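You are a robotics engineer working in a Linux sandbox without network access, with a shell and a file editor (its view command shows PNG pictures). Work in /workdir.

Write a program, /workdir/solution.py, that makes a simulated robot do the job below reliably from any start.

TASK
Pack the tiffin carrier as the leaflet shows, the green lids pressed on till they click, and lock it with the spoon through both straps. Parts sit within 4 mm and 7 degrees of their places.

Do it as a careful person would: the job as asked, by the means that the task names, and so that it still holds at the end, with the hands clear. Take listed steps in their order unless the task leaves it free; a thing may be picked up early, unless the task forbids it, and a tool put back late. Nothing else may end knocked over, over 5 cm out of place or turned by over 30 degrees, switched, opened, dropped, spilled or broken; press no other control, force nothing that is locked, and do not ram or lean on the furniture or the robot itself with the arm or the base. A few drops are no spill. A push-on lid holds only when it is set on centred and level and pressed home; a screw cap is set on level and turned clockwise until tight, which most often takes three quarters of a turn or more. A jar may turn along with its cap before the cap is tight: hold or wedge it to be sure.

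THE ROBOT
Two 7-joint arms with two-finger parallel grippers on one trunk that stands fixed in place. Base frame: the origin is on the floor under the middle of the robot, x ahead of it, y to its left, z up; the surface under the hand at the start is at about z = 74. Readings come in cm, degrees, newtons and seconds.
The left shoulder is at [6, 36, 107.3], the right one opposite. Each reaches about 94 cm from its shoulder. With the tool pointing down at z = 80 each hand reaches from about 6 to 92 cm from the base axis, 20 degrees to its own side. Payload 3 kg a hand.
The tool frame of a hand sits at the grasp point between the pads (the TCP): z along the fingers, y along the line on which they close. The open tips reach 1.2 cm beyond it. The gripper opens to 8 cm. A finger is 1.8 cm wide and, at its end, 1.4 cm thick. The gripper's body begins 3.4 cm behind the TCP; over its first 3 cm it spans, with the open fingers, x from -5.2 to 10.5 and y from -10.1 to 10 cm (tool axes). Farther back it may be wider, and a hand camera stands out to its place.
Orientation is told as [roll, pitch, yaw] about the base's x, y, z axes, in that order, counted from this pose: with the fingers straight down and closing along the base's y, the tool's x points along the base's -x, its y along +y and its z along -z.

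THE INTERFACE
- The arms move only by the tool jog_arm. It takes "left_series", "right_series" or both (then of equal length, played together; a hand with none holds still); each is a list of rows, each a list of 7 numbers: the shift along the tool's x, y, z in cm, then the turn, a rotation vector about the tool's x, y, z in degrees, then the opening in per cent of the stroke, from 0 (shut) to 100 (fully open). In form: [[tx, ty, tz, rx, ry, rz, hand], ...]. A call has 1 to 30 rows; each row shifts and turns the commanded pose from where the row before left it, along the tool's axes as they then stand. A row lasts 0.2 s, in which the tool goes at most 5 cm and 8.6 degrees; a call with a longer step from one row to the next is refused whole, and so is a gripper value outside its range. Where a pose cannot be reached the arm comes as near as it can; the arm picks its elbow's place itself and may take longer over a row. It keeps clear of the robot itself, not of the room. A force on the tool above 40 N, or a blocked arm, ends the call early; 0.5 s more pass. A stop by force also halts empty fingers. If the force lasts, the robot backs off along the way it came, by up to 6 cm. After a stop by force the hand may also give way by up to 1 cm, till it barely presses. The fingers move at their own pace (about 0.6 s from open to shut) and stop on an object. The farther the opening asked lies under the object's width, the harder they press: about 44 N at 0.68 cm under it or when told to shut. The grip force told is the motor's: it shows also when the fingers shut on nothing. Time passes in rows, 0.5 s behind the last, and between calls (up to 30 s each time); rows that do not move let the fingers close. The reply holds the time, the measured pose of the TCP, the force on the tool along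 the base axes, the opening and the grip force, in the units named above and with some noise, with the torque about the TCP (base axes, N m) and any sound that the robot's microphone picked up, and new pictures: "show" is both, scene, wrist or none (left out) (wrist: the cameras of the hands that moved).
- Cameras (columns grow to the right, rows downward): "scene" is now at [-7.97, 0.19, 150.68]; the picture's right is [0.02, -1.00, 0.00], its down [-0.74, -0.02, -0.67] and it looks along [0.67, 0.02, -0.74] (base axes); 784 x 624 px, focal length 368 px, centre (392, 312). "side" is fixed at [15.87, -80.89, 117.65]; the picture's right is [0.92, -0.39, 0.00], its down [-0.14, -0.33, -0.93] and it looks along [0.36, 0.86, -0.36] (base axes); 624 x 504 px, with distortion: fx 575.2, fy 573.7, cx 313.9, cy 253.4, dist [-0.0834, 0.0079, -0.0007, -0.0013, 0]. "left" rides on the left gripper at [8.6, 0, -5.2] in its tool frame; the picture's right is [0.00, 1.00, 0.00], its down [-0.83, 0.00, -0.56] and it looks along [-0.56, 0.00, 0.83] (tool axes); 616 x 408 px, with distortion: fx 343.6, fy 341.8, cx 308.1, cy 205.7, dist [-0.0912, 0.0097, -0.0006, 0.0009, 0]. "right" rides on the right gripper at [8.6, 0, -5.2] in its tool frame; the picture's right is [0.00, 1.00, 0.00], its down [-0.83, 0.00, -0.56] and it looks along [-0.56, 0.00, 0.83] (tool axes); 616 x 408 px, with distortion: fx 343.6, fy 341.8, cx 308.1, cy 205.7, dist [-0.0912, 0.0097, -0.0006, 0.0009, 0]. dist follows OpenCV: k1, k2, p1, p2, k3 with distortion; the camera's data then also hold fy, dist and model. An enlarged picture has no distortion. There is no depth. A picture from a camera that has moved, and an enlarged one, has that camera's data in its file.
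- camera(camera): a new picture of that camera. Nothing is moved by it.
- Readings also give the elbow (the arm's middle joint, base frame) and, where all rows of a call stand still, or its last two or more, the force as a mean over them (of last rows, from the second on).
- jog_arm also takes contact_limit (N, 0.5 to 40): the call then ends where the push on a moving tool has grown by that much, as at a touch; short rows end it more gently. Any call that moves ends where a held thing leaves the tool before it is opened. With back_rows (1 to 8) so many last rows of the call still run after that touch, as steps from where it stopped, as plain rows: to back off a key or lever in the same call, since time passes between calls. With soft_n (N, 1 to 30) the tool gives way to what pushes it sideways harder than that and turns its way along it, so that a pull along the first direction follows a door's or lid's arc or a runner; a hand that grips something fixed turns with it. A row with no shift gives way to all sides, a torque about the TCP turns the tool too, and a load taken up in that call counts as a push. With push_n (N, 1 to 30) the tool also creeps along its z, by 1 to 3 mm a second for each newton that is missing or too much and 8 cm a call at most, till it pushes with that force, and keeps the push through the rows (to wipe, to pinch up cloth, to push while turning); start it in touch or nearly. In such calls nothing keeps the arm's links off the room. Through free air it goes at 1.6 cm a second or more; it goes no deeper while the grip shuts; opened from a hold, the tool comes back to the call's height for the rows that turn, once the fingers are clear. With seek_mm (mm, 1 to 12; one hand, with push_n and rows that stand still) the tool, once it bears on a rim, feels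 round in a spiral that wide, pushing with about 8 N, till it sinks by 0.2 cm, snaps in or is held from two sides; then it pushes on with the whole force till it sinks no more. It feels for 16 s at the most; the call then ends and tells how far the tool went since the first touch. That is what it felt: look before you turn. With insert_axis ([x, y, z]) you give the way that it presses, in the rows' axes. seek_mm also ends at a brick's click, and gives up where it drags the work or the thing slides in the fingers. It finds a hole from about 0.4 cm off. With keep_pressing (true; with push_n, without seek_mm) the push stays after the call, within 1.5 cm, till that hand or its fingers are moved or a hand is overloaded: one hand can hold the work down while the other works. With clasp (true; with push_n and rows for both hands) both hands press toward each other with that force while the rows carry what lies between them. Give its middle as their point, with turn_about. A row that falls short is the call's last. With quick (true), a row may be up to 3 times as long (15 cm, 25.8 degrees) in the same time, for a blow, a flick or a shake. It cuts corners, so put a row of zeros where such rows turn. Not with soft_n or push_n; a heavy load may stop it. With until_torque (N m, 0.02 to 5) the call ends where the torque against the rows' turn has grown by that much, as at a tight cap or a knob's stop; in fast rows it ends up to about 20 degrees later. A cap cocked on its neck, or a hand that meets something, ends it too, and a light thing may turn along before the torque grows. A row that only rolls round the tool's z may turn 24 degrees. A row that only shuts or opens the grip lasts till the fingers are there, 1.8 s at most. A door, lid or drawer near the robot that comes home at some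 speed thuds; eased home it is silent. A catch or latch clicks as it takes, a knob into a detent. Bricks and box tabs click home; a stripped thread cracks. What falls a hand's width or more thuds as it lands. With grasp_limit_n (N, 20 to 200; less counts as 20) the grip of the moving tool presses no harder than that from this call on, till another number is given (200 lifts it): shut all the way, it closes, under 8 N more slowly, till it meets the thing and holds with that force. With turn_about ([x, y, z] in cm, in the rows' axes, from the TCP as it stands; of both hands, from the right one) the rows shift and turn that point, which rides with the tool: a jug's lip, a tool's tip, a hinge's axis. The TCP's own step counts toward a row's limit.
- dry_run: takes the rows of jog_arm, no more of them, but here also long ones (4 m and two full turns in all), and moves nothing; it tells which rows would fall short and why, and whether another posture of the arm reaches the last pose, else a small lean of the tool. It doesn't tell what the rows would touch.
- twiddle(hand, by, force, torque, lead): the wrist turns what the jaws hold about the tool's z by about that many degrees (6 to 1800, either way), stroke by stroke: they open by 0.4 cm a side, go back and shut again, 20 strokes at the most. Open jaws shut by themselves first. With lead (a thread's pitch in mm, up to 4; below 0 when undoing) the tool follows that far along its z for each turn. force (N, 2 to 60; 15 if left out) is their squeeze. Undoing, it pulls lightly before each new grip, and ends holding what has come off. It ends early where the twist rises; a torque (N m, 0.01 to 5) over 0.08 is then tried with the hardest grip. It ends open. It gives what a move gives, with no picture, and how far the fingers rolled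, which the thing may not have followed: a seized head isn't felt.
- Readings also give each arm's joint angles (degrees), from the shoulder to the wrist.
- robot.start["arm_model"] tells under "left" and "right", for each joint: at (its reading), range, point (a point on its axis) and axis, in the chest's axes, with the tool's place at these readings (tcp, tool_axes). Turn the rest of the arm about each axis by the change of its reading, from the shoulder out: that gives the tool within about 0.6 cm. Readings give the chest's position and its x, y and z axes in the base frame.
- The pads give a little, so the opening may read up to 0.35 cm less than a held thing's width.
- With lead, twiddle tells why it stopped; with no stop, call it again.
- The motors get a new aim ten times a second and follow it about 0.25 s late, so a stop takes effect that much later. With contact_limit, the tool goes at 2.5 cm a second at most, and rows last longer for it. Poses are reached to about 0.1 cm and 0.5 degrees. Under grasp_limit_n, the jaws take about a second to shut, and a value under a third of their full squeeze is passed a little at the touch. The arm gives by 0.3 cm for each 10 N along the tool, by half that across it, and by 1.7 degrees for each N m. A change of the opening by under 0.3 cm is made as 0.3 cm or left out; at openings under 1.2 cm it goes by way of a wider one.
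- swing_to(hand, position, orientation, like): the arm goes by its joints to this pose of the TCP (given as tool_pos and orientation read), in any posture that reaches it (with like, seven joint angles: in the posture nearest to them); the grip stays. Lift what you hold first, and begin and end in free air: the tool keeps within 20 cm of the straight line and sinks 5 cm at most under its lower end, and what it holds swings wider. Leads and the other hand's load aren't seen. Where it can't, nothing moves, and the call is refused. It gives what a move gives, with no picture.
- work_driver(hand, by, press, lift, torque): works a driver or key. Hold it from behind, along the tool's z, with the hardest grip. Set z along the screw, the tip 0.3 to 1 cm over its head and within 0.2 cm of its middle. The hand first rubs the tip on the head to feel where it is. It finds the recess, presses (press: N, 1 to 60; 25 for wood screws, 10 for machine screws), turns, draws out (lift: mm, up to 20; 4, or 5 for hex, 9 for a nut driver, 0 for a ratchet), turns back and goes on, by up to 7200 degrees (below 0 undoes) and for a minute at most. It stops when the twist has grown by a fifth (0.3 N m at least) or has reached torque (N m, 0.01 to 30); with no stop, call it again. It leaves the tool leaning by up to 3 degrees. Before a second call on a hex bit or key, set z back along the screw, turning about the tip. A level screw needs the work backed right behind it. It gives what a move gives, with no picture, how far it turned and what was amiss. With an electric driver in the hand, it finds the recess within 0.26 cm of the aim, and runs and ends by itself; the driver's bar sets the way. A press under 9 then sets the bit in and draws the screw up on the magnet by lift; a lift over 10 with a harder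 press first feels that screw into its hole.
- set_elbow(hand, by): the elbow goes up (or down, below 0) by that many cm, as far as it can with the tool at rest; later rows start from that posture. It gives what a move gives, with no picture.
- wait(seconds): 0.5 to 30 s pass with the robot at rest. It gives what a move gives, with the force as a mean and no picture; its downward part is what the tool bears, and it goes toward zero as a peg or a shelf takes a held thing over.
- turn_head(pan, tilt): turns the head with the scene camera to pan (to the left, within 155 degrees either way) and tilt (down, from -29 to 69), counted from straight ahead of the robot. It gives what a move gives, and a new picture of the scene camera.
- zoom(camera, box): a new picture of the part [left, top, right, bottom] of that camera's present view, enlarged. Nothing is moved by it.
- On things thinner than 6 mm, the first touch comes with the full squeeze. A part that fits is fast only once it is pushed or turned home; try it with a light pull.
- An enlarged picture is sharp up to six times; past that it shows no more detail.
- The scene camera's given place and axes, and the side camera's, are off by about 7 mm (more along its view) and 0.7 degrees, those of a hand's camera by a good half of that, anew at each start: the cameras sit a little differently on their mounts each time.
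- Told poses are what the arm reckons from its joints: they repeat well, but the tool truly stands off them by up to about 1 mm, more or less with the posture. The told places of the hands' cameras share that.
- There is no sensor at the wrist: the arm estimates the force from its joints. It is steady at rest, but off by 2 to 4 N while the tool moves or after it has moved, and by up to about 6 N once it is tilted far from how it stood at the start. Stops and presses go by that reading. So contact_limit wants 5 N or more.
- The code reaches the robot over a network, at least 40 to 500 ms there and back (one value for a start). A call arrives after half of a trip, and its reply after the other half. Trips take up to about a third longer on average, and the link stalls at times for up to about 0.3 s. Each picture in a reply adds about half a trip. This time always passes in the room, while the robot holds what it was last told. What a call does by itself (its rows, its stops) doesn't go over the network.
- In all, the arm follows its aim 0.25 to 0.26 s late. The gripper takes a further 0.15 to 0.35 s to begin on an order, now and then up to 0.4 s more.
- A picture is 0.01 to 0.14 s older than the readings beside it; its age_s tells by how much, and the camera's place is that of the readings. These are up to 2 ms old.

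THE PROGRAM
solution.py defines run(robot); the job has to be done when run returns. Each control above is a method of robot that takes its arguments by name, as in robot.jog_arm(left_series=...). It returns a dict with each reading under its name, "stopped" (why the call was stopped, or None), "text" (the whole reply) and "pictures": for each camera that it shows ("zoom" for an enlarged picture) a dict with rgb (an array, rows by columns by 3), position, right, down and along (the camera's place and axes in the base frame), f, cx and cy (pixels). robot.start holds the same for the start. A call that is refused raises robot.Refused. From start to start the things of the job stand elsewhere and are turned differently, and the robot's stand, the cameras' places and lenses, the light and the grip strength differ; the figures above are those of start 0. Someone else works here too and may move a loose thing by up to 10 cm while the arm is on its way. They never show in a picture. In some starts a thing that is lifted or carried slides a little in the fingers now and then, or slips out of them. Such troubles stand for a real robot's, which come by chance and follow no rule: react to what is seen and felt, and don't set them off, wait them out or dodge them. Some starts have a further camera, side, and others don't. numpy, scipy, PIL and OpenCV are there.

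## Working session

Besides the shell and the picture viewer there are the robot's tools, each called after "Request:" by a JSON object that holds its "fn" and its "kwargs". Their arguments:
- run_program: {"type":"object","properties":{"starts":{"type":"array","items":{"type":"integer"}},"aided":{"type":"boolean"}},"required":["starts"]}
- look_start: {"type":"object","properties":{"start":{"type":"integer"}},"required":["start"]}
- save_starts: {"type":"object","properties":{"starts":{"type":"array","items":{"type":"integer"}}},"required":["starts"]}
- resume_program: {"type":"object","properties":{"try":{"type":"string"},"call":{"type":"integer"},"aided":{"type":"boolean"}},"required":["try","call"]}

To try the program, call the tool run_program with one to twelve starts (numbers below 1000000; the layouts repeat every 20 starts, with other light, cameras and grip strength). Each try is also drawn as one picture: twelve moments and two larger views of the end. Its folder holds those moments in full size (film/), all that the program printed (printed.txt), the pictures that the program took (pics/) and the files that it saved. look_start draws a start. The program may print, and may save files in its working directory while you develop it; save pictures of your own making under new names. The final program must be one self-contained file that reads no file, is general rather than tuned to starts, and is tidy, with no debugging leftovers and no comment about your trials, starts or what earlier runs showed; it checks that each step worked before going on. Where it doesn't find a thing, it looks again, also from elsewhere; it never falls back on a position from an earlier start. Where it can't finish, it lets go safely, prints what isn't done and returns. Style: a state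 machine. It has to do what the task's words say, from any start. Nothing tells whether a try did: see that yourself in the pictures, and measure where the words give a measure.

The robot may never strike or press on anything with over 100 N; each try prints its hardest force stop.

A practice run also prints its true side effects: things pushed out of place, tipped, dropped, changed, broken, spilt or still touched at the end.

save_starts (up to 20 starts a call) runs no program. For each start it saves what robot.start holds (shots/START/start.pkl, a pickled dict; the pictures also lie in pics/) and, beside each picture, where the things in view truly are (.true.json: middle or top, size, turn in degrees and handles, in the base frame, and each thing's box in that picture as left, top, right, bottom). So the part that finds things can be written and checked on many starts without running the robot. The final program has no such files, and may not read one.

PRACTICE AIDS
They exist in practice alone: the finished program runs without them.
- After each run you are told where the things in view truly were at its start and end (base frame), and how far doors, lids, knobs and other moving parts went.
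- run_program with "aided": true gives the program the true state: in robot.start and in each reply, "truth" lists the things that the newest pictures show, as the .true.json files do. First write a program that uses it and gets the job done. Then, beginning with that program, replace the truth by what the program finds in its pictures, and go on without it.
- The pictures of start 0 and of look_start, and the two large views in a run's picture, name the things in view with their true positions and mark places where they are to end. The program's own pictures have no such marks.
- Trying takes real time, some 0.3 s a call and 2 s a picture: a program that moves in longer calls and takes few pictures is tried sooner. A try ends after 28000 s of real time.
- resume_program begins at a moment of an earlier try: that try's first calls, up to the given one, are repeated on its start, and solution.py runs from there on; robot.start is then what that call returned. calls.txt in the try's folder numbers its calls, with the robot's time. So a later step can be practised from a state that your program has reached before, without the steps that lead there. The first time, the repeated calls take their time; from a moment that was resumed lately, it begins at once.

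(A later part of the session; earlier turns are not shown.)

```bash
cd /workdir && cat src/p2_vision.py
```

```text
# ---------------------------------------------------------------- seeing

# Bounds of log(red / green), log(blue / green) and brightness in a white-balanced picture,
# and the margin over which the match fades out.
COLOURS = {
    "steel": ((-0.16, 0.16), (-0.2, 0.2), (0.3, 9.0), 0.1),
    "white": ((-0.08, 0.2), (-0.32, 0.08), (0.45, 9.0), 0.1),
    "cream": ((-0.01, 0.2), (-0.32, -0.055), (0.2, 9.0), 0.035),
    "black": ((-0.25, 0.25), (-0.3, 0.3), (-1.0, 0.36), 0.1),
    "paper": ((-0.16, 0.22), (-0.32, 0.16), (0.2, 9.0), 0.1),
    "red": ((0.2, 9.0), (-0.17, 0.25), (-1.0, 0.6), 0.1),
    "yellow": ((0.0, 0.32), (-9.0, -0.4), (0.25, 9.0), 0.1),
    "lime": ((-0.5, -0.03), (-9.0, -0.35), (0.12, 9.0), 0.1),
    "green": ((-9.0, -0.3), (-1.2, -0.12), (0.12, 9.0), 0.1),
}
DIRECTIONS = 12
OVEREXPOSED = 0.12


def glare(image):
    """The share of a picture that is burnt out."""
    return float(np.mean(image.min(axis=2) > 250))


def trim_glare(image):
    """Takes a pixel off all round what is burnt out, which looks larger than it is."""
    near = cv2.dilate(np.uint8(image.min(axis=2) > 250), np.ones((7, 7)))
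    return np.where(near[..., None], cv2.erode(image, np.ones((3, 3))), image)


class Camera:
    """A pinhole camera: its told pose, the correction of its mount and what is in its way."""

    def __init__(self, told, mount, hiders=(), focal=340.0, size=(616, 408)):
        self.told, self.mount, self.hiders = told, mount, hiders
        self.focal, self.centre = focal, np.array(size) / 2

    @property
    def pose(self):
        return self.told @ self.mount

    def project(self, points):
        """Pixels and depths of points."""
        local = apply(inverse(self.pose), points)
        depth = np.maximum(local[..., 2], 0.5)
        return local[..., :2] * (self.focal / depth[..., None]) + self.centre, depth

    def sees(self, points, things):
        """Which of the points none of the things hides."""
        seen = np.ones(len(points), bool)
        for thing in (*things, *self.hiders):
            seen[seen] = ~thing.hides(points[seen], self.pose[:3, 3])
        return seen

    def edges(self, thing, others, spacing=3.0):
        """The thing's edges that nothing hides: points, pixels, normals and pixels per cm."""
        eye = self.pose[:3, 3]
        distance = np.linalg.norm(thing.middle - eye)
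        points, directions = thing.shape.edges(apply(inverse(thing.pose), eye),
                                               spacing * distance / self.focal)
        points, directions = apply(thing.pose, points), directions @ thing.pose[:3, :3].T
        seen = np.linalg.norm(np.cross(directions, unit(points - eye)), axis=1) > 0.12
        seen[seen] = self.sees(points[seen], (thing, *others))
        points, directions = points[seen], directions[seen]
        pixels, depth = self.project(points)
        normals = unit(self.project(points + 0.01 * directions)[0] - pixels)[:, ::-1] * (1, -1)
        slant = -(normals * (pixels - self.centre)).sum(axis=1) / self.focal
        rates = np.c_[normals, slant] @ self.pose[:3, :3].T * (self.focal / depth)[:, None]
        return points, pixels, normals, rates

    def share(self, thing, others):
        """How much of the thing's edges it would see, of those that face it."""
        pixels = self.edges(thing, others, 9.0)[1]
        whole = Camera(self.told, self.mount, (), self.focal).edges(thing, (), 9.0)[1]
        return (np.abs(pixels - self.centre) < self.centre).all(axis=1).sum() / (len(whole) + 1)


class View(Camera):
    """A picture without distortion, with its edges and colours."""

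    def __init__(self, picture, mount, hiders=()):
        told = shift(*picture["position"])
        axes = np.array([picture["right"], picture["down"], picture["along"]], float).T
        told[:3, :3] = Rotation.from_matrix(axes).as_matrix()
        super().__init__(told, mount, hiders, picture["f"])
        self.centre = np.array([picture["cx"], picture["cy"]]) - 0.5
        burnt = glare(picture["rgb"])
        image = trim_glare(picture["rgb"]) if burnt > OVEREXPOSED else picture["rgb"]
        valid = np.ones(image.shape[:2], np.uint8)
        if "dist" in picture:
            image, valid = self.undistort(picture, image, valid)
        self.valid = cv2.erode(valid, np.ones((5, 5)), borderValue=0) > 0
        image = cv2.GaussianBlur(np.float32(image), (0, 0), 0.7)
        self.rgb = image / (255 * (1 + 2.5 * burnt) if burnt > OVEREXPOSED else self.white(image))
        lab = cv2.cvtColor(np.clip(0.75 * self.rgb, 0, 1), cv2.COLOR_RGB2Lab)
        lab[..., 1:] *= 0.7
        dx, dy = (cv2.Scharr(lab, -1, *order) / 32 for order in ((1, 0), (0, 1)))
        self.tensor = np.dstack([(a * b).sum(axis=2) for a, b in ((dx, dx), (dx, dy), (dy, dy))])
        self.cache = {}

    def undistort(self, picture, image, valid):
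        height, width = valid.shape
        size = int(width * 1.1), int(height * 1.1)
        (cx, cy), f = self.centre, self.focal
        old = np.array([[f, 0, cx], [0, picture["fy"], cy], [0, 0, 1]])
        self.centre = np.array(size) / 2
        new = np.array([[f, 0, self.centre[0]], [0, f, self.centre[1]], [0, 0, 1]])
        maps = cv2.initUndistortRectifyMap(old, np.array(picture["dist"], float), None, new, size,
                                           cv2.CV_32FC1)
        return (cv2.remap(image, *maps, cv2.INTER_CUBIC, borderMode=cv2.BORDER_REPLICATE),
                cv2.remap(valid, *maps, cv2.INTER_NEAREST))

    def white(self, image):
        """The colour of the palest things that are not burnt out."""
        pixels = image[::3, ::3][self.valid[::3, ::3]]
        pixels = pixels[pixels.max(axis=1) < 245]
        pale = pixels.min(axis=1)
        return pixels[pale >= np.percentile(pale, 97)].mean(axis=0)

    def make_grey(self, points):
        """Balances the colours anew, so that most of these points come out grey."""
        tint = np.median(unit(self.rgb[self.index(self.project(points)[0])]), axis=0)
        self.rgb = self.rgb * (tint.mean() / tint)
        self.cache = {}

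    def index(self, pixels):
        """Rows and columns of pixels; those outside land on the picture's blank border."""
        height, width = self.valid.shape
        return (np.clip(pixels[..., 1] + 0.5, 0, height - 1).astype(int),
                np.clip(pixels[..., 0] + 0.5, 0, width - 1).astype(int))

    def colour(self, name):
        """How well each pixel has that colour, from 0 to 1."""
        if name not in self.cache:
            red, green, blue = cv2.split(cv2.blur(np.maximum(self.rgb, 0.0), (3, 3)) + 0.03)
            values = np.log(red / green), np.log(blue / green), green
            match = np.float32(self.valid)
            *bounds, margin = COLOURS[name]
            for value, (low, high) in zip(values, bounds):
                match *= np.clip(np.minimum(value - low, high - value) / margin + 1, 0, 1)
            self.cache[name] = match
        return self.cache[name]

    @staticmethod
    def strength(tensor, normal):
        """How clear an edge across the normal is, from 0 to 1, and its contrast."""
        nx, ny = normal
        xx, xy, yy = np.moveaxis(tensor, -1, 0)
        energy = np.maximum(xx * nx * nx + 2 * xy * nx * ny + yy * ny * ny, 0.0)
        contrast = np.sqrt(energy)
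        aligned = energy / (xx + yy + 0.05)
        return aligned * aligned * aligned * energy / (energy + 4.0), contrast

    def edge_maps(self, slack):
        """For each direction, the clearest edge within slack pixels."""
        if 0 not in self.cache:
            normals = np.float32(circle(1.0, 0.0, count=2 * DIRECTIONS)[:DIRECTIONS, :2])
            self.cache[0] = [np.uint8(255 * self.strength(self.tensor, n)[0]) for n in normals]
        if slack not in self.cache:
            reach = cv2.getStructuringElement(cv2.MORPH_ELLIPSE, (2 * slack + 1,) * 2)
            self.cache[slack] = np.array([cv2.dilate(m, reach) * self.valid for m in self.cache[0]])
        return self.cache[slack]

    def peaks(self, pixels, normals, reach):
        """The picture's edges along each normal: their offsets and their clarity."""
        offsets = np.arange(-reach - 1, reach + 1.5, 1.0)
        spots = np.float32(pixels[:, None] + offsets[:, None] * normals[:, None])
        tensor = cv2.remap(self.tensor, spots, None, cv2.INTER_LINEAR)
        clarity, contrast = self.strength(tensor, normals.T[:, :, None])
        before, here, after = contrast[:, :-2], contrast[:, 1:-1], contrast[:, 2:]
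        top = (here > before) & (here >= after) & self.valid[self.index(spots[:, 1:-1])]
        fine = 0.5 * (before - after) / np.where(top, before - 2 * here + after, 1.0)
        return offsets[1:-1] + top * fine, top * clarity[:, 1:-1]


class Match:
    """A thing's edges in a view, and the picture's edges near them."""

    def __init__(self, view, thing, others, reach):
        self.view, self.thing, self.others = view, thing, others
        points, pixels, normals, rates = view.edges(thing, others)
        inside = view.valid[view.index(pixels)]
        self.points, self.rates = points[inside], rates[inside]
        self.count = len(self.points)
        self.offsets = self.clarity = np.zeros((0, 1))
        if self.count:
            self.offsets, self.clarity = view.peaks(pixels[inside], normals[inside], reach)

    def pull(self, moved, spread):
        """Where the nearby edges draw each point, and how surely."""
        weights = self.clarity * np.exp(-0.5 * ((self.offsets - moved[:, None]) / spread) ** 2)
        total = weights.sum(axis=1) + 1e-9
        return (weights * self.offsets).sum(axis=1) / total, np.minimum(total, 1.0)

    def slopes(self, pose):
        """Pixels across each edge per cm and per degree, along and about the pose's axes."""
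        arms = np.radians(np.cross(self.points - pose[:3, 3], self.rates))
        return np.c_[self.rates @ pose[:3, :3], arms @ pose[:3, :3]]

    @property
    def quality(self):
        """The share of the edges in sight that the picture shows."""
        return self.pull(np.zeros(self.count), 1.2)[1].sum() / (self.count + 10)

    @property
    def likeness(self):
        """How well the edges and the colours in sight show, from 0 to 1."""
        view, score = self.view, self.quality
        for colour, points in self.thing.shape.colours:
            points = apply(self.thing.pose, points)
            index = view.index(view.project(points)[0])
            seen = view.valid[index] & view.sees(points, self.others)
            if seen.any():
                score *= 0.4 + 0.6 * view.colour(colour)[index][seen].mean()
        return score


def nudge(twist):
    return shift(*twist[:3]) @ turn(*twist[3:])


def fit(sightings, freedom, others=(), mounts=(), reaches=(6, 3, 2)):
    """Moves things, and corrects camera mounts, till their edges lie on the pictures' edges.

    sightings: (view, thing) pairs. freedom: for each thing that may move, how far it is likely
    to be off along and about its own axes. mounts: (mount, freedom) pairs; a mount is changed
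    in place. Returns a Match for each sighting.
    """
    loose = [thing.pose for thing in freedom] + [mount for mount, _ in mounts]
    scale = np.concatenate([*freedom.values(), *(spread for _, spread in mounts)])
    slots = {id(pose): slice(6 * i, 6 * i + 6) for i, pose in enumerate(loose)}
    things = list(dict.fromkeys([thing for _, thing in sightings] + list(others)))
    done = np.zeros(len(scale))
    for reach in (*reaches, None):
        matches = [Match(view, thing, [t for t in things if t is not thing], reach or 3)
                   for view, thing in sightings]
        if reach is None:
            return matches
        blocks = []
        for match in matches:
            block = np.zeros((match.count, len(scale)))
            if id(match.thing.pose) in slots:
                block[:, slots[id(match.thing.pose)]] = match.slopes(match.thing.pose)
            if id(match.view.mount) in slots:
                block[:, slots[id(match.view.mount)]] = -match.slopes(match.view.pose)
            blocks.append(block * scale)
        step = np.zeros(len(scale))
        for spread in np.geomspace(max(reach / 2, 1.0), max(reach / 6, 0.8), 6):
            left, right = np.eye(len(scale)), -done.copy()
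            for match, block in zip(matches, blocks):
                target, weight = match.pull(block @ step, spread)
                weighted = block.T * (weight / (1.0 + spread ** 2))
                left += weighted @ block
                right += weighted @ target
            step = np.linalg.solve(left, right)
        done += step
        for pose in loose:
            pose[:] = pose @ nudge((step * scale)[slots[id(pose)]])


def grid(xs, ys, step):
    xs, ys = np.meshgrid(*(np.arange(low, high + step / 2, step) for low, high in (xs, ys)))
    return np.c_[xs.ravel(), ys.ravel(), np.zeros(xs.size)]


def colour_score(view, colour, points, offsets=np.zeros((1, 3))):
    """The share of the points that have the colour, with them shifted by each of the offsets."""
    pixels = view.project(points + offsets[:, None])[0]
    return view.colour(colour)[view.index(pixels)].mean(axis=1)


def blobs(view, thing, count=8):
    """Places on the thing's level where a patch of its colour and size shows, the best first."""
    colour, inside, around = thing.shape.blob
    level = thing.pose.copy()
    level[:2, 3] = 0.0
    places = grid((24, 96), (-72, 60), 0.6)
    scores = colour_score(view, colour, apply(level, inside), places)
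    places, scores = places[scores > 0.4], scores[scores > 0.4]
    scores *= 1.0 - colour_score(view, colour, apply(level, around), places)
    found = []
    while len(found) < count and scores.max(initial=0.0) > 0.3:
        best = places[scores.argmax()]
        found.append(shift(*best) @ level)
        scores[np.linalg.norm(places - best, axis=1) < 3.5] = 0.0
    return found


def sweep(view, thing, others, radius, yaws=(0.0,)):
    """The pose within radius of the thing's, turned by one of yaws, that suits the edges best."""
    step = min(radius / 6, 0.6)
    offsets = grid((-radius, radius), (-radius, radius), step)
    distance = np.linalg.norm(thing.pose[:3, 3] - view.pose[:3, 3])
    maps = view.edge_maps(int(np.clip(round(0.5 * step * view.focal / distance), 1, 6)))
    best, pose = -1.0, thing.pose
    for yaw in yaws:
        turned = thing.at(thing.pose @ turn(z=yaw))
        points, _, normals, _ = view.edges(turned, others)
        few = slice(None, None, len(points) // 160 + 1)
        bins = np.floor(np.arctan2(normals[few, 1], normals[few, 0]) / np.pi * DIRECTIONS)
        pixels = view.project(points[few] + offsets[:, None])[0]
        scores = maps[(bins.astype(int) % DIRECTIONS, *view.index(pixels))].sum(axis=1)
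        scores = scores * (1.0 - 0.05 * (offsets ** 2).sum(axis=1) / radius ** 2) / (len(bins) + 3)
        if scores.max() > best:
            best, pose = scores.max(), shift(*offsets[scores.argmax()]) @ turned.pose
    return pose


def standing(thing, slack=0.4, twist=3.0):
    """The freedom of a thing that stands on a known level."""
    return [slack, slack, 0.02, 0.02, 0.02, twist if thing.shape.period else 0.01]


def covers(view, other, thing):
    """Whether the patch that the thing would show is taken up by the other."""
    patch = apply(thing.pose, thing.shape.blob[1])
    if other.name == "leaflet":
        return other.hides(patch, view.pose[:3, 3]).mean() > 0.7
    outline = cv2.convexHull(np.float32(view.project(other.room[::5])[0]))
    return np.mean([cv2.pointPolygonTest(outline, tuple(pixel), False) > 0
                    for pixel in view.project(patch)[0]]) > 0.7


def refine(view, thing, others, radius=1.0, twist=3.0):
    """Lays a standing thing onto its picture near where it is thought to be."""
    yaws = np.linspace(-twist, twist, 5 + 2 * int(twist / 5)) if thing.shape.period else (0.0,)
    thing.pose = sweep(view, thing, others, radius, yaws)
    if radius > 2.0:
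        return refine(view, thing, others)
    return fit([(view, thing)], {thing: standing(thing)}, others, reaches=(5, 3))[0]


def detect(views, thing, others):
    """Things of this one's kind that stand on its level, as (likeness, thing)."""
    shape = thing.shape
    radius = 3.0 if thing.name in (*FIXTURES, "handle", "toppled handle", "carrier") else 1.5
    nearby = grid((-radius, radius), (-radius, radius), 0.5)
    found = []
    for view in views:
        for pose in blobs(view, thing):
            seed = thing.at(pose)
            if any(covers(view, other, seed) for other in others if other.name != "carrier"):
                continue
            yaws = np.arange(0.0, shape.period or 1.0, 5.0) - shape.period / 2
            if thing.name in FIXTURES:
                yaws = np.arange(-24.0, 25.0, 3.0)
            for colour, points in shape.spots:
                yaws = [yaw for yaw in yaws if colour_score(
                    view, colour, apply(pose @ turn(z=yaw), points), nearby).max() > 0.55]
            if len(yaws):
                seed.pose = sweep(view, seed, others, radius, yaws)
                found.append((refine(view, seed, others, 0.8).likeness, seed))
    return found
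```

```bash
cd /workdir && cat src/p3_arm.py src/p4_world.py
```

```text
# ---------------------------------------------------------------- the arms

class Slipped(Exception):
    """What a hand held has left it."""


class Blocked(Exception):
    """A hand met something on a way that was thought to be free."""


class Stuck(Exception):
    """The carrier comes along with a part that is drawn out of it."""


class Link:
    """The robot, its latest readings and the number of clicks that it has heard."""

    def __init__(self, robot):
        self.robot = robot
        self.state = robot.start
        self.clicks = 0

    def call(self, control, **arguments):
        reply = getattr(self.robot, control)(**arguments)
        self.state = {**self.state, **reply}
        self.clicks += any(line.startswith("heard") and ("snap" in line or "click" in line)
                           for line in reply["text"].splitlines())
        return reply

    def picture(self, camera, middle=None, span=None):
        """A camera's picture, or the enlarged part around a pixel."""
        if middle is None:
            return self.call("camera", camera=camera)["pictures"][camera]
        size = np.array(self.robot.start["pictures"][camera]["rgb"].shape[1::-1])
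        half = size * span / 2
        middle = np.clip(middle, half, size - half)
        corners = [int(value) for value in (*(middle - half), *(middle + half))]
        return self.call("zoom", camera=camera, box=corners)["pictures"]["zoom"]


class Arm:
    """One arm and its hand.

    load is the width of what it carries, or 0; barred are poses that it has fallen short of."""

    def __init__(self, link, side):
        self.link, self.side = link, side
        self.sign = 1 if side == "left" else -1
        self.opening, self.load, self.barred = 8.0, 0.0, []
        self.mount = np.eye(4)
        start = link.robot.start
        self.dazzled = glare(start["pictures"][side]["rgb"]) > OVEREXPOSED
        model = start["arm_model"][side]
        chest = shift(*start["chest position"])
        chest[:3, :3] = np.array(start["chest axes"]).T
        self.home = np.array(model["at"], float)
        self.limits = np.array(model["range"], float)
        self.points = apply(chest, model["point"])
        self.axes = unit(np.array(model["axis"]) @ chest[:3, :3].T)
        tool = shift(*model["tcp"])
        tool[:3, :3] = Rotation.from_matrix(np.array(model["tool_axes"]).T).as_matrix()
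        self.tool = chest @ tool

    def reading(self, name):
        return self.link.state[f"{self.side}_{name}"]

    @property
    def pose(self):
        pose = shift(*self.reading("tool_pos"))
        pose[:3, :3] = Rotation.from_euler("xyz", self.reading("orientation"), True).as_matrix()
        return pose @ DOWN

    @property
    def width(self):
        return self.reading("width")

    @property
    def holds(self):
        return self.reading("gripper_force") > 0.9 and self.width > 0.12

    def look(self, target=None, hiders=()):
        """The view of the hand's camera, enlarged around a target if one is given."""
        hiders = [*fingers(self.pose, self.width), *hiders]
        if target is None:
            return View(self.link.picture(self.side), self.mount, hiders)
        middle = Camera(self.pose @ LENS, self.mount).project(target)[0]
        return View(self.link.picture(self.side, middle, 0.5), self.mount, hiders)

    def azimuth(self, pose):
        x, y = pose[:2, 3] - self.points[0, :2]
        return np.degrees(np.arctan2(y, x))

    def split(self, pose, near=None):
        """Position, yaw and tilt of a pose; the yaw is close to near, or to the wrist's middle."""
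        if near is None:
            near = self.azimuth(pose) + self.sign * self.limits[6].mean()
        level = pose @ DOWN
        yaw = near + wrap(yaw_of(level) - near)
        return np.r_[pose[:3, 3], yaw, turn_of(turn(z=-yaw) @ level)]

    def chain(self, angles):
        """The joints' points and axes, and the tool's pose, at these joint angles."""
        pose, points, axes = np.eye(4), [], []
        for point, axis, angle in zip(self.points, self.axes, angles - self.home):
            points.append(pose[:3, :3] @ point + pose[:3, 3])
            axes.append(pose[:3, :3] @ axis)
            step = turn(*(axis * angle))
            step[:3, 3] = point - step[:3, :3] @ point
            pose = pose @ step
        return np.array(points), np.array(axes), pose @ self.tool

    def solve(self, pose):
        """Joint angles that give the pose with the elbow as high as may be, or None."""
        low, high = (self.limits + (3, -3)).T
        angles = np.array([-self.sign * self.azimuth(pose), 10, 0, 110, 0, 60, 0], float)
        angles[6] = self.sign * (self.split(pose)[3] - self.azimuth(pose))
        for _ in range(40):
            angles = np.clip(angles, low, high)
            points, axes, tool = self.chain(angles)
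            error = np.r_[pose[:3, 3] - tool[:3, 3], 0.5 * turn_of(pose @ inverse(tool)),
                          -0.01 * angles[2]]
            slope = np.vstack([np.radians(np.cross(axes, tool[:3, 3] - points)).T, 0.5 * axes.T,
                               0.01 * np.eye(7)[2]])
            for _ in range(2):
                step = np.linalg.solve(slope.T @ slope + 1e-5 * np.eye(7), slope.T @ error)
                slope[:, (angles <= low) & (step < 0) | (angles >= high) & (step > 0)] = 0.0
            if np.abs(step).max() < 0.5:
                return angles if np.abs(error[:6]).max() < 0.4 else None
            angles = angles + step * min(1.0, 20.0 / np.abs(step).max())
        return None

    def links(self, angles):
        """Points along the middle of the wrist and the forearm."""
        points, axes, _ = self.chain(angles)
        wrist = points[5] + np.outer((-6, 0, 6), axes[5])
        return np.vstack([wrist, np.linspace(points[5], points[3], 6)[1:]])

    def body(self, hand):
        """Points on the hand and the forearm, with the hand at that pose."""
        points = [apply(hand, PALM.room), *(finger.room for finger in fingers(hand, self.width))]
        angles = self.solve(hand)
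        if angles is not None:
            points += [middle + box(*[(-4.0, 4.0)] * 3) for middle in self.links(angles)]
        return np.vstack(points)

    def strain(self, pose, obstacles):
        """How awkward the pose is for the arm: 0 is easy, and infinity cannot be done."""
        angles = self.solve(pose)
        if (angles is None or abs(angles[2]) > 80
                or any(alike(pose, other, 2.0, 6.0) for other in self.barred)):
            return np.inf
        tall, links = obstacles[obstacles[:, 2] > pose[2, 3] + 6], self.links(angles)
        if (links[:, 2].min() < TABLE + 9.0
                or np.linalg.norm(tall[:, None] - links, axis=2).min(initial=np.inf) < 7.0):
            return np.inf
        spare = np.minimum(angles - self.limits[:, 0], self.limits[:, 1] - angles)
        return (abs(angles[2]) / 80 + np.maximum(1 - spare / 25, 0).sum()
                + max(0.0, 70 - angles[3]) / 30)

    def jog(self, rows, **options):
        grip = 100.0 * self.opening / 8.0
        series = [[*map(float, row), grip] for row in rows]
        reply = self.link.call("jog_arm", **{self.side + "_series": series}, **options)
        slack = "left the tool" in (reply["stopped"] or "") and not self.holds
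        if self.load and (slack or self.width < self.load - 0.18):
            self.load = 0.0
            raise Slipped
        return reply["stopped"]

    def grip(self, opening):
        self.opening, self.load = opening, 0.0
        self.jog(np.zeros((3, 6)))

    def pinch(self, opening):
        """Shuts on soft food in the smallest strokes, a bit further each time, till it is felt."""
        for aim in np.arange(opening, opening - 0.41, -0.05):
            for stroke in (aim + 0.32, aim, aim):
                self.grip(stroke)
            if self.holds and self.width < opening - 0.03:
                break

    def move(self, goal, step=3.5, unwind=False, **options):
        """Goes straight to the goal, and tells whether nothing stopped it.

        It turns the short way, or with unwind the way that the wrist allows. What is held level
        at both ends stays level."""
        wrist = self.sign * self.reading("joint angles")[6]
        here = self.split(self.pose, self.azimuth(self.pose) + wrist)
        there = self.split(goal, None if unwind else here[3])
        for _ in range(12):
            change = there - here
            count = 1 + int(max(np.linalg.norm(change[:3]) / step,
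                                (abs(change[3]) + np.linalg.norm(change[4:])) / 8.0))
            last = count <= 28
            batch = np.linspace(here, there, count + 1)[1:None if last else min(count, 31)]
            poses = [upright(stop[:3], stop[3]) @ turn(*stop[4:]) @ DOWN for stop in batch]
            moves = [inverse(a) @ b for a, b in zip([self.pose, *poses], poses)]
            rows = [np.r_[move[:3, 3], turn_of(move)] for move in moves]
            stopped = self.jog(rows + [np.zeros(6)] * (2 * last), **options)
            if stopped and "left the tool" not in stopped:
                return False
            if last and not stopped:
                if "out of reach" in self.link.state["text"] and self.miss(goal) > 0.25:
                    self.barred.append(goal)
                return True
            done = np.argmin([self.miss(pose) for pose in poses]) if stopped else -1
            here = self.split(self.pose, batch[done][3])
        return False

    def swing(self, goal):
        """Goes to the goal by its joints, in its plain posture, if that way stays high enough."""
        now, angles = np.array(self.reading("joint angles")), self.solve(goal)
        if angles is None or min(self.chain(between)[2][2, 3]
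                                 for between in np.linspace(now, angles, 12)) < CRUISE - 2.5:
            return False
        orientation = Rotation.from_matrix((goal @ DOWN)[:3, :3]).as_euler("xyz", True)
        try:
            reply = self.link.call("swing_to", hand=self.side, position=goal[:3, 3].tolist(),
                                   orientation=orientation.tolist(), like=angles.tolist())
        except self.link.robot.Refused:
            return False
        if reply["stopped"]:
            raise Blocked
        return True

    def travel(self, goal):
        """Goes to the goal over the top of everything."""
        up, over = (raised(pose, max(pose[2, 3], CRUISE)) for pose in (self.pose, goal))
        if self.miss(up) > 1.0 or not self.load and abs(self.width - self.opening) > 0.5:
            if not self.move(up):
                raise Blocked
        if self.load or not self.swing(over):
            if not self.move(over, unwind=True):
                raise Blocked
            self.lift_elbow()
        if goal[2, 3] < CRUISE and (self.miss(over) > 2.0 or not self.move(goal, step=2.5)):
            raise Blocked

    def park(self):
        """Goes out of the way of the other arm and of the head's camera."""
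        place = hand_pose((32, 62 * self.sign, CRUISE + 5))
        if self.miss(place) > 3.0:
            self.travel(place)

    def miss(self, goal):
        """How far the hand is from the goal; a degree counts as 0.15 cm."""
        error = inverse(goal) @ self.pose
        return max(np.linalg.norm(error[:3, 3]), 0.15 * np.linalg.norm(turn_of(error)))

    def settle(self, goal):
        """Goes to a goal close by as exactly as it can, and tells whether it is there."""
        for _ in range(3):
            if self.miss(goal) < 0.045 or not self.move(goal, step=1.5):
                break
        return self.miss(goal) < 0.25

    def feel(self, goal, limit=6.0):
        """Goes on to the goal or till it is held up, gently at the end; returns the way left."""
        way = goal[:3, 3] - self.pose[:3, 3]
        missing, way = np.linalg.norm(way), unit(way)
        for _ in range(4):
            free = missing < 1.5 or self.move(shift(*-way) @ goal, step=0.5, contact_limit=limit)
            free = free and self.move(goal, step=0.2, contact_limit=limit)
            before, missing = missing, (goal[:3, 3] - self.pose[:3, 3]) @ way
            if free or missing < 0.3 or missing > before - 0.2:
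                break
        return missing

    def lift_elbow(self):
        """Brings the elbow back up where turns of the wrist have swung it out."""
        angles = self.solve(self.pose)
        if angles is not None:
            sunk = self.chain(angles)[0][3, 2] - self.reading("elbow")[2]
            if sunk > 2.0:
                self.link.call("set_elbow", hand=self.side, by=float(sunk))


# ---------------------------------------------------------------- what is where

# How much likeness it takes to believe a sighting.
GLIMPSED, CONFIRMED, FOUND, RECOGNISED, CERTAIN = 0.22, 0.29, 0.35, 0.45, 0.6
# Any pale, straight edge looks a little like the spoon's shaft.
DOUBT = {"spoon": 0.22}
# The distance and the turn within which a moved carrier is looked for.
FAR = (11.0, 15.0)
SPOON_REST = 0.9
# The heights over a tray, and the tilts, from which a part that has fallen is fitted.
PERCHES = (0.3, 2.6, 5.2)
TILTS = [(0, 0), *circle(22.0, 0.0, count=6)[:, :2]]
FALLEN = (1.0, 1.0, 1.5, 12.0, 12.0, 5.0)
KINDS = ("rice tin", "tiffin lid", "chutney pot", "green lid", "empty tin", "carrier",
         "inner plate", "handle", "spoon", "idli")


class World:
    """The fixtures, the loose parts and the carrier, each where it was last seen.

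    misses are the hand poses in which a part could not be taken or put in; phantoms are the
    sightings that a closer look did not bear out."""

    def __init__(self):
        self.things, self.misses, self.phantoms = [], [], []
        self.carrier = Thing("carrier", shift(z=TABLE), Stack([Thing("frame", np.eye(4))]))

    def named(self, *names):
        return [thing for thing in self.things if thing.name in names]

    def others(self, *but):
        """The things that can hide something."""
        return [thing for thing in self.things if thing not in but and thing.name not in TRAYS]

    def obstacles(self, *but):
        rooms = [thing.room for thing in self.things if thing not in but]
        return np.vstack([np.zeros((0, 3)), *rooms])

    def floor(self, pose):
        """The height of the tray or the table under a pose."""
        for tray in self.named(*TRAYS):
            if np.abs(inverse(tray.pose) @ pose)[:2, 3].max() < 15.5:
                return TRAY_FLOOR
        return TABLE

    def in_carrier(self, thing):
        return thing is not self.carrier and (thing.pose[2, 3] > TABLE + 12.0
                                              or gap(thing.pose, self.carrier.pose) < 6.0)

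    def lies_flat(self, thing):
        height = thing.pose[2, 3] - SPOON_REST * (thing.name == "spoon")
        return tilt_of(thing.pose) < 2.5 and height < TRAY_FLOOR + 0.5

    def levels(self, thing):
        """The heights at which the thing may stand."""
        if self.in_carrier(thing) or not self.lies_flat(thing):
            return [thing.pose[2, 3]]
        floor = self.floor(thing.pose)
        return [floor + SPOON_REST, floor] if thing.name == "spoon" else [floor]

    def pack(self, part):
        self.carrier.shape = Stack([*self.carrier.shape.parts, part])

    def forget(self, thing):
        self.things = [other for other in self.things if other is not thing]

    def refuted(self, thing):
        return sum(other.name == thing.name and gap(other.pose, thing.pose) < 3.0
                   for other in self.phantoms) > 1

    def find(self, views, name, count=1):
        """Adds up to count things of a kind that the views show, and tells whether it did."""
        if name == "carrier":
            seed = self.carrier
        elif name in FIXTURES:
            seed = Thing(name, upright((0, 0, TABLE), -90))
        else:
            seed = Thing(name, shift(z=TRAY_FLOOR + SPOON_REST * (name == "spoon")))
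        others = self.named(*TRAYS) if name in TRAYS else self.others()
        if name == "carrier" and len(seed.shape.parts) > 1:
            matches = [refine(view, seed.at(seed.pose), others, *FAR) for view in views]
            candidates = [(match.likeness, match.thing) for match in matches]
        else:
            candidates = detect(views, seed, others)
        found = []
        for likeness, thing in sorted(candidates, key=lambda pair: -pair[0]):
            apart = all(gap(thing.pose, other.pose) > 3.5 for other in (*others, *found))
            clear = likeness - DOUBT.get(name, 0) > (GLIMPSED if name in FIXTURES else RECOGNISED)
            if apart and clear and len(found) < count and not self.refuted(thing):
                found.append(thing)
        if found and name == "carrier":
            self.carrier.pose, found = found[0].pose, [self.carrier]
        self.things += found
        return bool(found)

    def find_fallen(self, views, name):
        """Adds a part that may lie tilted, toppled or on another, and tells whether it did.

        Where something else is known to stand, the part has to show more clearly."""
        others, known = self.others(), self.named("leaflet", name)
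        best, found = 0.0, None
        for form in forms(name) if len(views) > 1 else ():
            seeds = [seed for z in PERCHES
                     for seed in detect(views, Thing(form, shift(z=TRAY_FLOOR + z)), known)]
            for _, thing in sorted(seeds, key=lambda seed: -seed[0])[:8]:
                middle = shift(*thing.shape.middle)
                starts = (thing.pose @ middle @ turn(*tilt) @ inverse(middle) for tilt in TILTS)
                likeness, thing.pose = fit_free(views, thing, others, starts, FALLEN)
                likeness -= 0.14 * any(gap(other.pose, thing.pose) < 2.0 for other in others)
                if likeness > best and self.is_possible(thing):
                    best, found = likeness, thing
        if found is None or best < (CERTAIN + DOUBT.get(name, 0) / 2 if found.name == name
                                    else RECOGNISED):
            return False
        self.things.append(found.at(levelled(views, found, others)))
        return True

    def is_possible(self, thing):
        """Whether a part that is not yet known could lie like that, outside the carrier."""
        return (tilt_of(thing.pose) < 40 and thing.middle[2] > TABLE - 0.5
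                and not self.in_carrier(thing) and not self.refuted(thing)
                and all(gap(other.pose, thing.pose) > 2.0 for other in self.named(thing.name))
                and not any(leaflet.hides(thing.middle[None], thing.middle + (0, 0, 50)).any()
                            for leaflet in self.named("leaflet")))

    def locate(self, view, thing, hiders=()):
        """Corrects a thing's pose if the view shows it close by, and tells whether it does."""
        others = [*self.others(thing), *hiders]
        near, far = (max((refine(view, thing.at(raised(thing.pose, z)), others, *reach)
                          for z in self.levels(thing)), key=lambda match: match.likeness)
                     for reach in ((), FAR if thing is self.carrier else (2.5, 8.0)))
        match = far if far.likeness > near.likeness + 0.08 else near
        in_place = gap(match.thing.pose, thing.pose) < 0.4
        if match.likeness - DOUBT.get(thing.name, 0) < (CONFIRMED if in_place else FOUND):
            return False
        thing.pose = match.thing.pose
        return True

    def follow(self, view, thing):
        """Looks all over the view for a thing that was moved, and tells whether it is there."""
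        known = self.things
        self.forget(thing)
        if self.find([view], thing.name):
            return True
        self.things = known
        return False

    def vantage(self, arm, pose, wanted, held=(), away_from=()):
        """The hand's pose, shifted sideways to where its camera sees the wanted things best."""
        def sight(hand):
            hiders = [*fingers(hand, arm.opening), *(part.at(hand @ part.pose) for part in held)]
            camera = Camera(hand @ LENS, arm.mount, hiders)
            shares = [camera.share(thing, self.others(thing)) for thing in wanted]
            return min(shares) + np.mean(shares) - 0.005 * gap(hand, pose)

        hands = [shift(*offset) @ pose for offset in grid((-10, 10), (-10, 10), 5.0)]
        hands = [hand for hand in hands if all(gap(hand, other) > 11 for other in away_from)]
        obstacles = self.obstacles()
        return next((hand for hand in sorted(hands, key=sight, reverse=True)
                     if arm.strain(hand, obstacles) < 2.0), pose)


def levelled(views, thing, others):
    """A fitted part's pose without the tilts that the views do not clearly show."""
    likeness = np.mean([Match(view, thing, others, 3).likeness for view in views])
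    yaw = yaw_of(thing.pose)
    for pitch in (0.0, turn_of(turn(z=-yaw) @ thing.pose)[1]):
        start = upright(thing.middle, yaw) @ turn(y=pitch) @ shift(*-thing.shape.middle)
        freedom = np.multiply(FALLEN, (1, 1, 1, 0, pitch != 0, 1))
        plain, pose = fit_free(views, thing, others, [start], freedom)
        if plain > likeness - 0.06:
            return pose
    return thing.pose


def fit_free(sightings, thing, others, starts, freedom, enough=0.62):
    """Fits a part that may be tilted, from each start in turn till the likeness is enough."""
    freedom = np.multiply(freedom, [1] * 5 + [1 if thing.shape.period else 0.01])
    best = 0.0, thing.pose
    for start, reaches in itertools.product(starts, ((10, 5, 3), (24, 12, 6, 3))):
        guess = thing.at(start.copy())
        matches = fit([(view, guess) for view in sightings], {guess: freedom}, others, (), reaches)
        likeness = np.mean([match.likeness for match in matches])
        if likeness > best[0] + 0.02:
            best = likeness, guess.pose
        if likeness > enough:
            break
    return best
```

```bash
cd /workdir && cat src/p5_plan.py
```

```text
# ---------------------------------------------------------------- planning

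def hold(on, at=(0, 0, 0), lean=0.0):
    """The hand's pose in a part's frame, with the tool's point `at` on the part's point `on`."""
    pose = hand_pose((0, 0, 0), 0.0, lean)
    pose[:3, 3] = np.array(on) - pose[:3, :3] @ at
    return pose


class Handling(NamedTuple):
    """How a kind of part is taken and put in.

    wide, tight and loose are the openings for taking it, holding it and letting it go; width is
    what the jaws read with it. drop is the height over its place at which it is let go.
    A guided part runs along the straps on its way down. A soft one is pinched lightly. cants are
    the sideways tilts with which the part may go in, so that the hand's camera gets past a strap.
    A part that has sunk farther than sag in the jaws is taken anew.
    """
    holds: list
    wide: float
    tight: float
    width: float
    loose: float
    drop: float
    guided: bool = False
    soft: bool = False
    cants: tuple = (0.0,)
    sag: float = 0.6


PAD = (0, 0, 0.5)
# The hand cannot lean far enough to set a toppled handle quite upright. It lets go with the
# handle tipped like this, from where it rocks onto its foot.
TIPPED = shift(y=-1.6) @ turn(x=24.0) @ shift(y=1.6)
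WIRE_HOLDS = [upright(apply(TIPPED, (x, 1.2, 2.2)), yaw) @ hold((0, 0, 0), PAD, lean)
              for x in (-4.3, 4.3) for yaw, lean in ((90, 48), (-90, -26))]
TIN = Handling([hold((0, y, 4.9)) for y in (-5.33, 5.33)], 2.4, 0.0, 0.34, 1.6, -0.1, True)
HANDLING = {
    "rice tin": TIN,
    "empty tin": TIN,
    "inner plate": Handling([hold((0, 0, 0.9), (-0.3, 0, 0.7), -1.5)], 3.4, 0.0, 1.67, 2.4, 0.0),
    "chutney pot": Handling([hold((0, 0, 2.6), (0.65, 0, -0.2), 13.5)], 5.4, 3.6, 3.9, 4.4, 0.45,
                            cants=(-5.3, 5.3)),
    "green lid": Handling([hold((0, 0, 1.1), (0.55, 0, 0.63), 15)], 6.0, 4.3, 4.56, 5.0, 0.7,
                          sag=0.35),
    "idli": Handling([hold((0, 0, 1.1), (0.4, 0, 0.75), 17)], 6.0, 4.43, 4.25, 4.85, 0.8,
                     soft=True),
    "tiffin lid": Handling([hold((0, 0, 2.3), lean=lean) for lean in (0, 15)],
                           4.0, 0.0, 2.28, 3.4, -0.1, True),
    "handle": Handling([hold((0, 0, BAR + 0.3))], 3.4, 0.0, 1.46, 3.0, 0.2, True),
    "toppled handle": Handling(WIRE_HOLDS, 3.0, 0.0, 0.27, 3.0, 0.0),
    "spoon": Handling([hold((0, 0, 0.73), (0, 0, 0.4), lean) for lean in (-18, -9, 0)],
                      4.2, 0.0, 2.82, 4.2, 0.0),
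}
PRESS = hold((0, 0, 1.1), (-0.8, 0, 1.2), 14)


class Step(NamedTuple):
    """A part, the part that it goes on, its height in the carrier and its way from the middle."""
    name: str
    base: str
    height: float
    seat: float = 0.0


STEPS = [
    Step("rice tin", "frame", 0.4),
    Step("inner plate", "rice tin", 3.2),
    Step("empty tin", "frame", 5.0),
    *[Step("chutney pot", "empty tin", 5.6, SEAT)] * 2,
    *[Step("green lid", "chutney pot", 7.8)] * 2,
    Step("empty tin", "frame", 9.6),
    *[Step("idli", "empty tin", 10.2, SEAT)] * 2,
    Step("tiffin lid", "frame", 14.2),
    Step("handle", "frame", SHOULDER),
    Step("spoon", "frame", 16.78, -9.7),
]
SPOON_WAY = 16.0
# How the spoon lies, from its place, if it has gone through one strap and over the other.
OVER_STRAP = shift(z=-0.45) @ turn(y=-7.0)
# The slopes of the views that tell how high the spoon's tip is, and how far to the side.
FROM_ASIDE, FROM_ABOVE = (20, 32), (72, 58)


class Plan(NamedTuple):
    """An arm takes a thing, turned by twist, with a hold, to a place in the carrier's frame.

    release is the pose in which it lets go. Unless it is direct, it only sets the thing aside."""
    cost: float
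    arm: Arm
    thing: Thing
    twist: np.ndarray
    hold: np.ndarray
    place: np.ndarray
    release: np.ndarray
    direct: bool = True


cost_of = operator.attrgetter("cost")


def twists(name):
    """The turns that leave a part as it was, or the one that stands a toppled part up."""
    if name == "toppled handle":
        return [ON_SIDE @ inverse(TIPPED)]
    return [turn(z=angle) for angle in np.arange(0.0, 360.0, SHAPES[name].period or 15.0)]


def entry(name, place):
    """Where a part is held before it goes to its place."""
    return place @ shift(x=-SPOON_WAY) if name == "spoon" else raised(place, STRAP_TOP + 0.7)


def is_threaded(spoon, place):
    """Whether the tip of a spoon at that pose is in line with the straps' holes."""
    return np.linalg.norm((apply(inverse(place) @ spoon, SPOON_TIP) - SPOON_TIP)[1:]) < 0.7


def is_packed(parts, name, pose):
    """Whether a part of that form is already at that pose in the carrier's frame."""
    return any(np.linalg.norm(part.pose[:3, 3] - pose[:3, 3]) < 2.0
               for part in parts if HANDLING.get(part.name) is HANDLING[name])


def free_seats(parts, step):
    """For each free seat of the step, the poses in which the part may sit there."""
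    bases = [part.pose for part in parts if part.name == step.base]
    for base, side in itertools.product(bases, (0, 180) if step.seat else (0,)):
        spot = raised(base @ turn(z=side) @ shift(x=step.seat), step.height)
        if base[2, 3] > bases[-1][2, 3] - 1.0 and not is_packed(parts, step.name, spot):
            yaw = yaw_of(spot) if SHAPES[step.name].period else 0.0
            yield [upright(spot[:3, 3], yaw) @ twist for twist in twists(step.name)]


def easiest(arm, ways, opening, obstacles, misses=(), least_room=-0.15):
    """The cost and the number of the easiest of the ways; each is a list of hand poses."""
    costs = []
    for way in ways:
        room = min(min(clearance(hand, opening, obstacles),
                       apply(hand, PALM.room)[:, 2].min() - TRAY_FLOOR) for hand in way)
        tried = sum(alike(miss, way[0], 1.5, 26.0) for miss in misses)
        costs.append(8.0 * np.exp(-room / 0.4) + 2.0 * tried if room > least_room else np.inf)
    best = np.inf, 0
    for index in np.argsort(costs):
        if costs[index] >= best[0] - 0.05:
            break
        end = ways[index][-1]
        hands = *ways[index], raised(end, max(end[2, 3], CRAMPED)), raised(end, CRUISE)
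        strain = max(arm.strain(hand, obstacles) for hand in hands)
        best = min(best, (costs[index] + strain, index))
    return best


def easiest_take(arm, world, name, grasp):
    """The cost, the thing and the twist with which the arm best takes a part with that hold.

    A part that lies badly in the carrier has to come out first."""
    misplaced = [thing for thing in world.named(name) if world.in_carrier(thing)]
    opening = HANDLING[name].loose if misplaced else HANDLING[name].wide
    turns, takes = twists(name), [(np.inf, None, None)]
    for thing in misplaced or world.named(name):
        ways = [[thing.pose @ twist @ grasp] for twist in turns]
        cost, index = easiest(arm, ways, opening, world.obstacles(thing), world.misses,
                              -0.5 if misplaced else -0.15)
        cost += 0.03 * max(0.0, -arm.sign * (thing.pose[1, 3] - world.carrier.pose[1, 3]))
        takes.append((cost, thing, turns[index]))
    return min(takes, key=lambda option: option[0])


def best_plan(arms, world, step):
    """The easiest way to do the step in one go, or None.

    Of two seats, the harder one comes first, while there is still a choice of parts."""
    handling, carrier = HANDLING[step.name], world.carrier
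    seats = list(free_seats(carrier.shape.parts, step))
    obstacles = world.obstacles(*filter(world.in_carrier, world.named(step.name)))
    plans = [[] for _ in seats]
    for arm, grasp in itertools.product(arms, handling.holds):
        take, thing, twist = easiest_take(arm, world, step.name, grasp)
        for options, places in zip(plans, seats) if take < np.inf else ():
            ends = [(place, shift(z=handling.drop) @ place @ turn(x=cant))
                    for place in places for cant in handling.cants]
            ways = [[carrier.pose @ pose @ grasp for pose in (release, entry(step.name, release))]
                    for _, release in ends]
            put, index = easiest(arm, ways, handling.loose, obstacles, world.misses)
            if put < np.inf:
                options.append(Plan(take + put, arm, thing, twist, grasp, *ends[index]))
    best = sorted((min(options, key=cost_of) for options in plans if options), key=cost_of)
    return next(iter(best if step.name == "spoon" else best[::-1]), None)


def rescue_plan(arms, world, step):
    """The easiest way just to lift a part that lies toppled, out of reach or hemmed in, or None."""
    name = next(filter(world.named, forms(step.name)))
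    holds = list(HANDLING[name].holds)
    for _, y, z in {tuple(apply(grasp, PAD).round(1)) for grasp in holds if name == step.name}:
        holds += [hold((0, y, z), PAD, lean) for lean in (-22, -11, 0, 30)]
    place = next(free_seats(world.carrier.shape.parts, step))[0]
    plans = []
    for arm, grasp in itertools.product(arms, holds):
        take, thing, twist = easiest_take(arm, world, name, grasp)
        plans.append(Plan(take, arm, thing, twist, grasp, place, place, False))
    return min((plan for plan in plans if plan.cost < np.inf), key=cost_of, default=None)


def press_pose(arms, world, lid):
    """The arm and the hand's pose that press a lid best, or None."""
    ways = [[upright(lid.pose[:3, 3], yaw_of(world.carrier.pose)) @ twist @ PRESS]
            for twist in twists(lid.name)]
    options = [(*easiest(arm, ways, 0.0, world.obstacles()), arm) for arm in arms]
    cost, index, arm = min(options, key=lambda option: option[0] + 0.3 * (option[2] is not arms[0]))
    return (arm, ways[index][0]) if cost < np.inf else None


def resting_place(arms, holder, world, name, in_hand):
    """A free pose on or between the trays where a part can be put down for both arms, or None."""
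    trays = np.vstack([tray.room for tray in world.named(*TRAYS)] or [np.zeros((1, 3))])
    handling, obstacles = HANDLING[name], world.obstacles()
    taken = cKDTree(obstacles[:, :2])
    spots = grid(*np.c_[trays.min(axis=0) + 5, trays.max(axis=0) - 5][:2], 2.0)
    for spot in sorted(spots, key=lambda spot: np.linalg.norm(spot - WORK_MIDDLE)):
        level = spot + (0, 0, world.floor(shift(*spot)))
        poses = [upright(level, yaw) for yaw in range(0, 360, 30)]
        poses = [pose for pose in poses
                 if taken.query(apply(pose, SHAPES[name].room[::5])[:, :2])[0].min() > 3.0]
        cost, index = easiest(holder, [[pose @ inverse(in_hand)] for pose in poses],
                              handling.wide, obstacles)
        if cost < 1.5 and all(
                easiest(arm, [[poses[index] @ twist @ grasp] for twist in twists(name)],
                        handling.wide, obstacles)[0] < 2.0
                for arm in arms for grasp in handling.holds):
            return poses[index]
    return None


def lookout(helper, holder, world, spoon, way, slopes):
    """Where the helper sees the spoon's tip, clear of the holder's way; or None.

    It looks down by one of the slopes, if it can by the first."""
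    obstacles = np.vstack([world.obstacles(), spoon.room, *map(holder.body, way)])
    hiders = [Thing("palm", way[0], PALM), *fingers(way[0], holder.width)]
    tip = apply(spoon.pose, SPOON_TIP)
    options = []
    for distance, slope, aside in itertools.product((27, 35), slopes, range(0, 360, 15)):
        aslant = np.prod(np.cos(np.radians([aside, slope]))) ** 2
        hand = look_pose(tip, distance, yaw_of(spoon.pose) + aside, slope)
        room = clearance(hand, helper.width, obstacles, 6.0) if aslant < 0.6 else 0.0
        strain = helper.strain(hand, obstacles) if room > 3.5 else np.inf
        if strain < np.inf:
            share = Camera(hand @ LENS, helper.mount, hiders).share(spoon, world.others())
            sight = 2 * share - 2.3 * aslant - distance / 20 - abs(slope - slopes[0]) / 30
            effort = strain - 0.3 * room + gap(hand, shift(*helper.points[0])) / 50
            options.append((effort - sight, hand))
    return min(options, key=lambda option: option[0], default=(0, None))[1]
```

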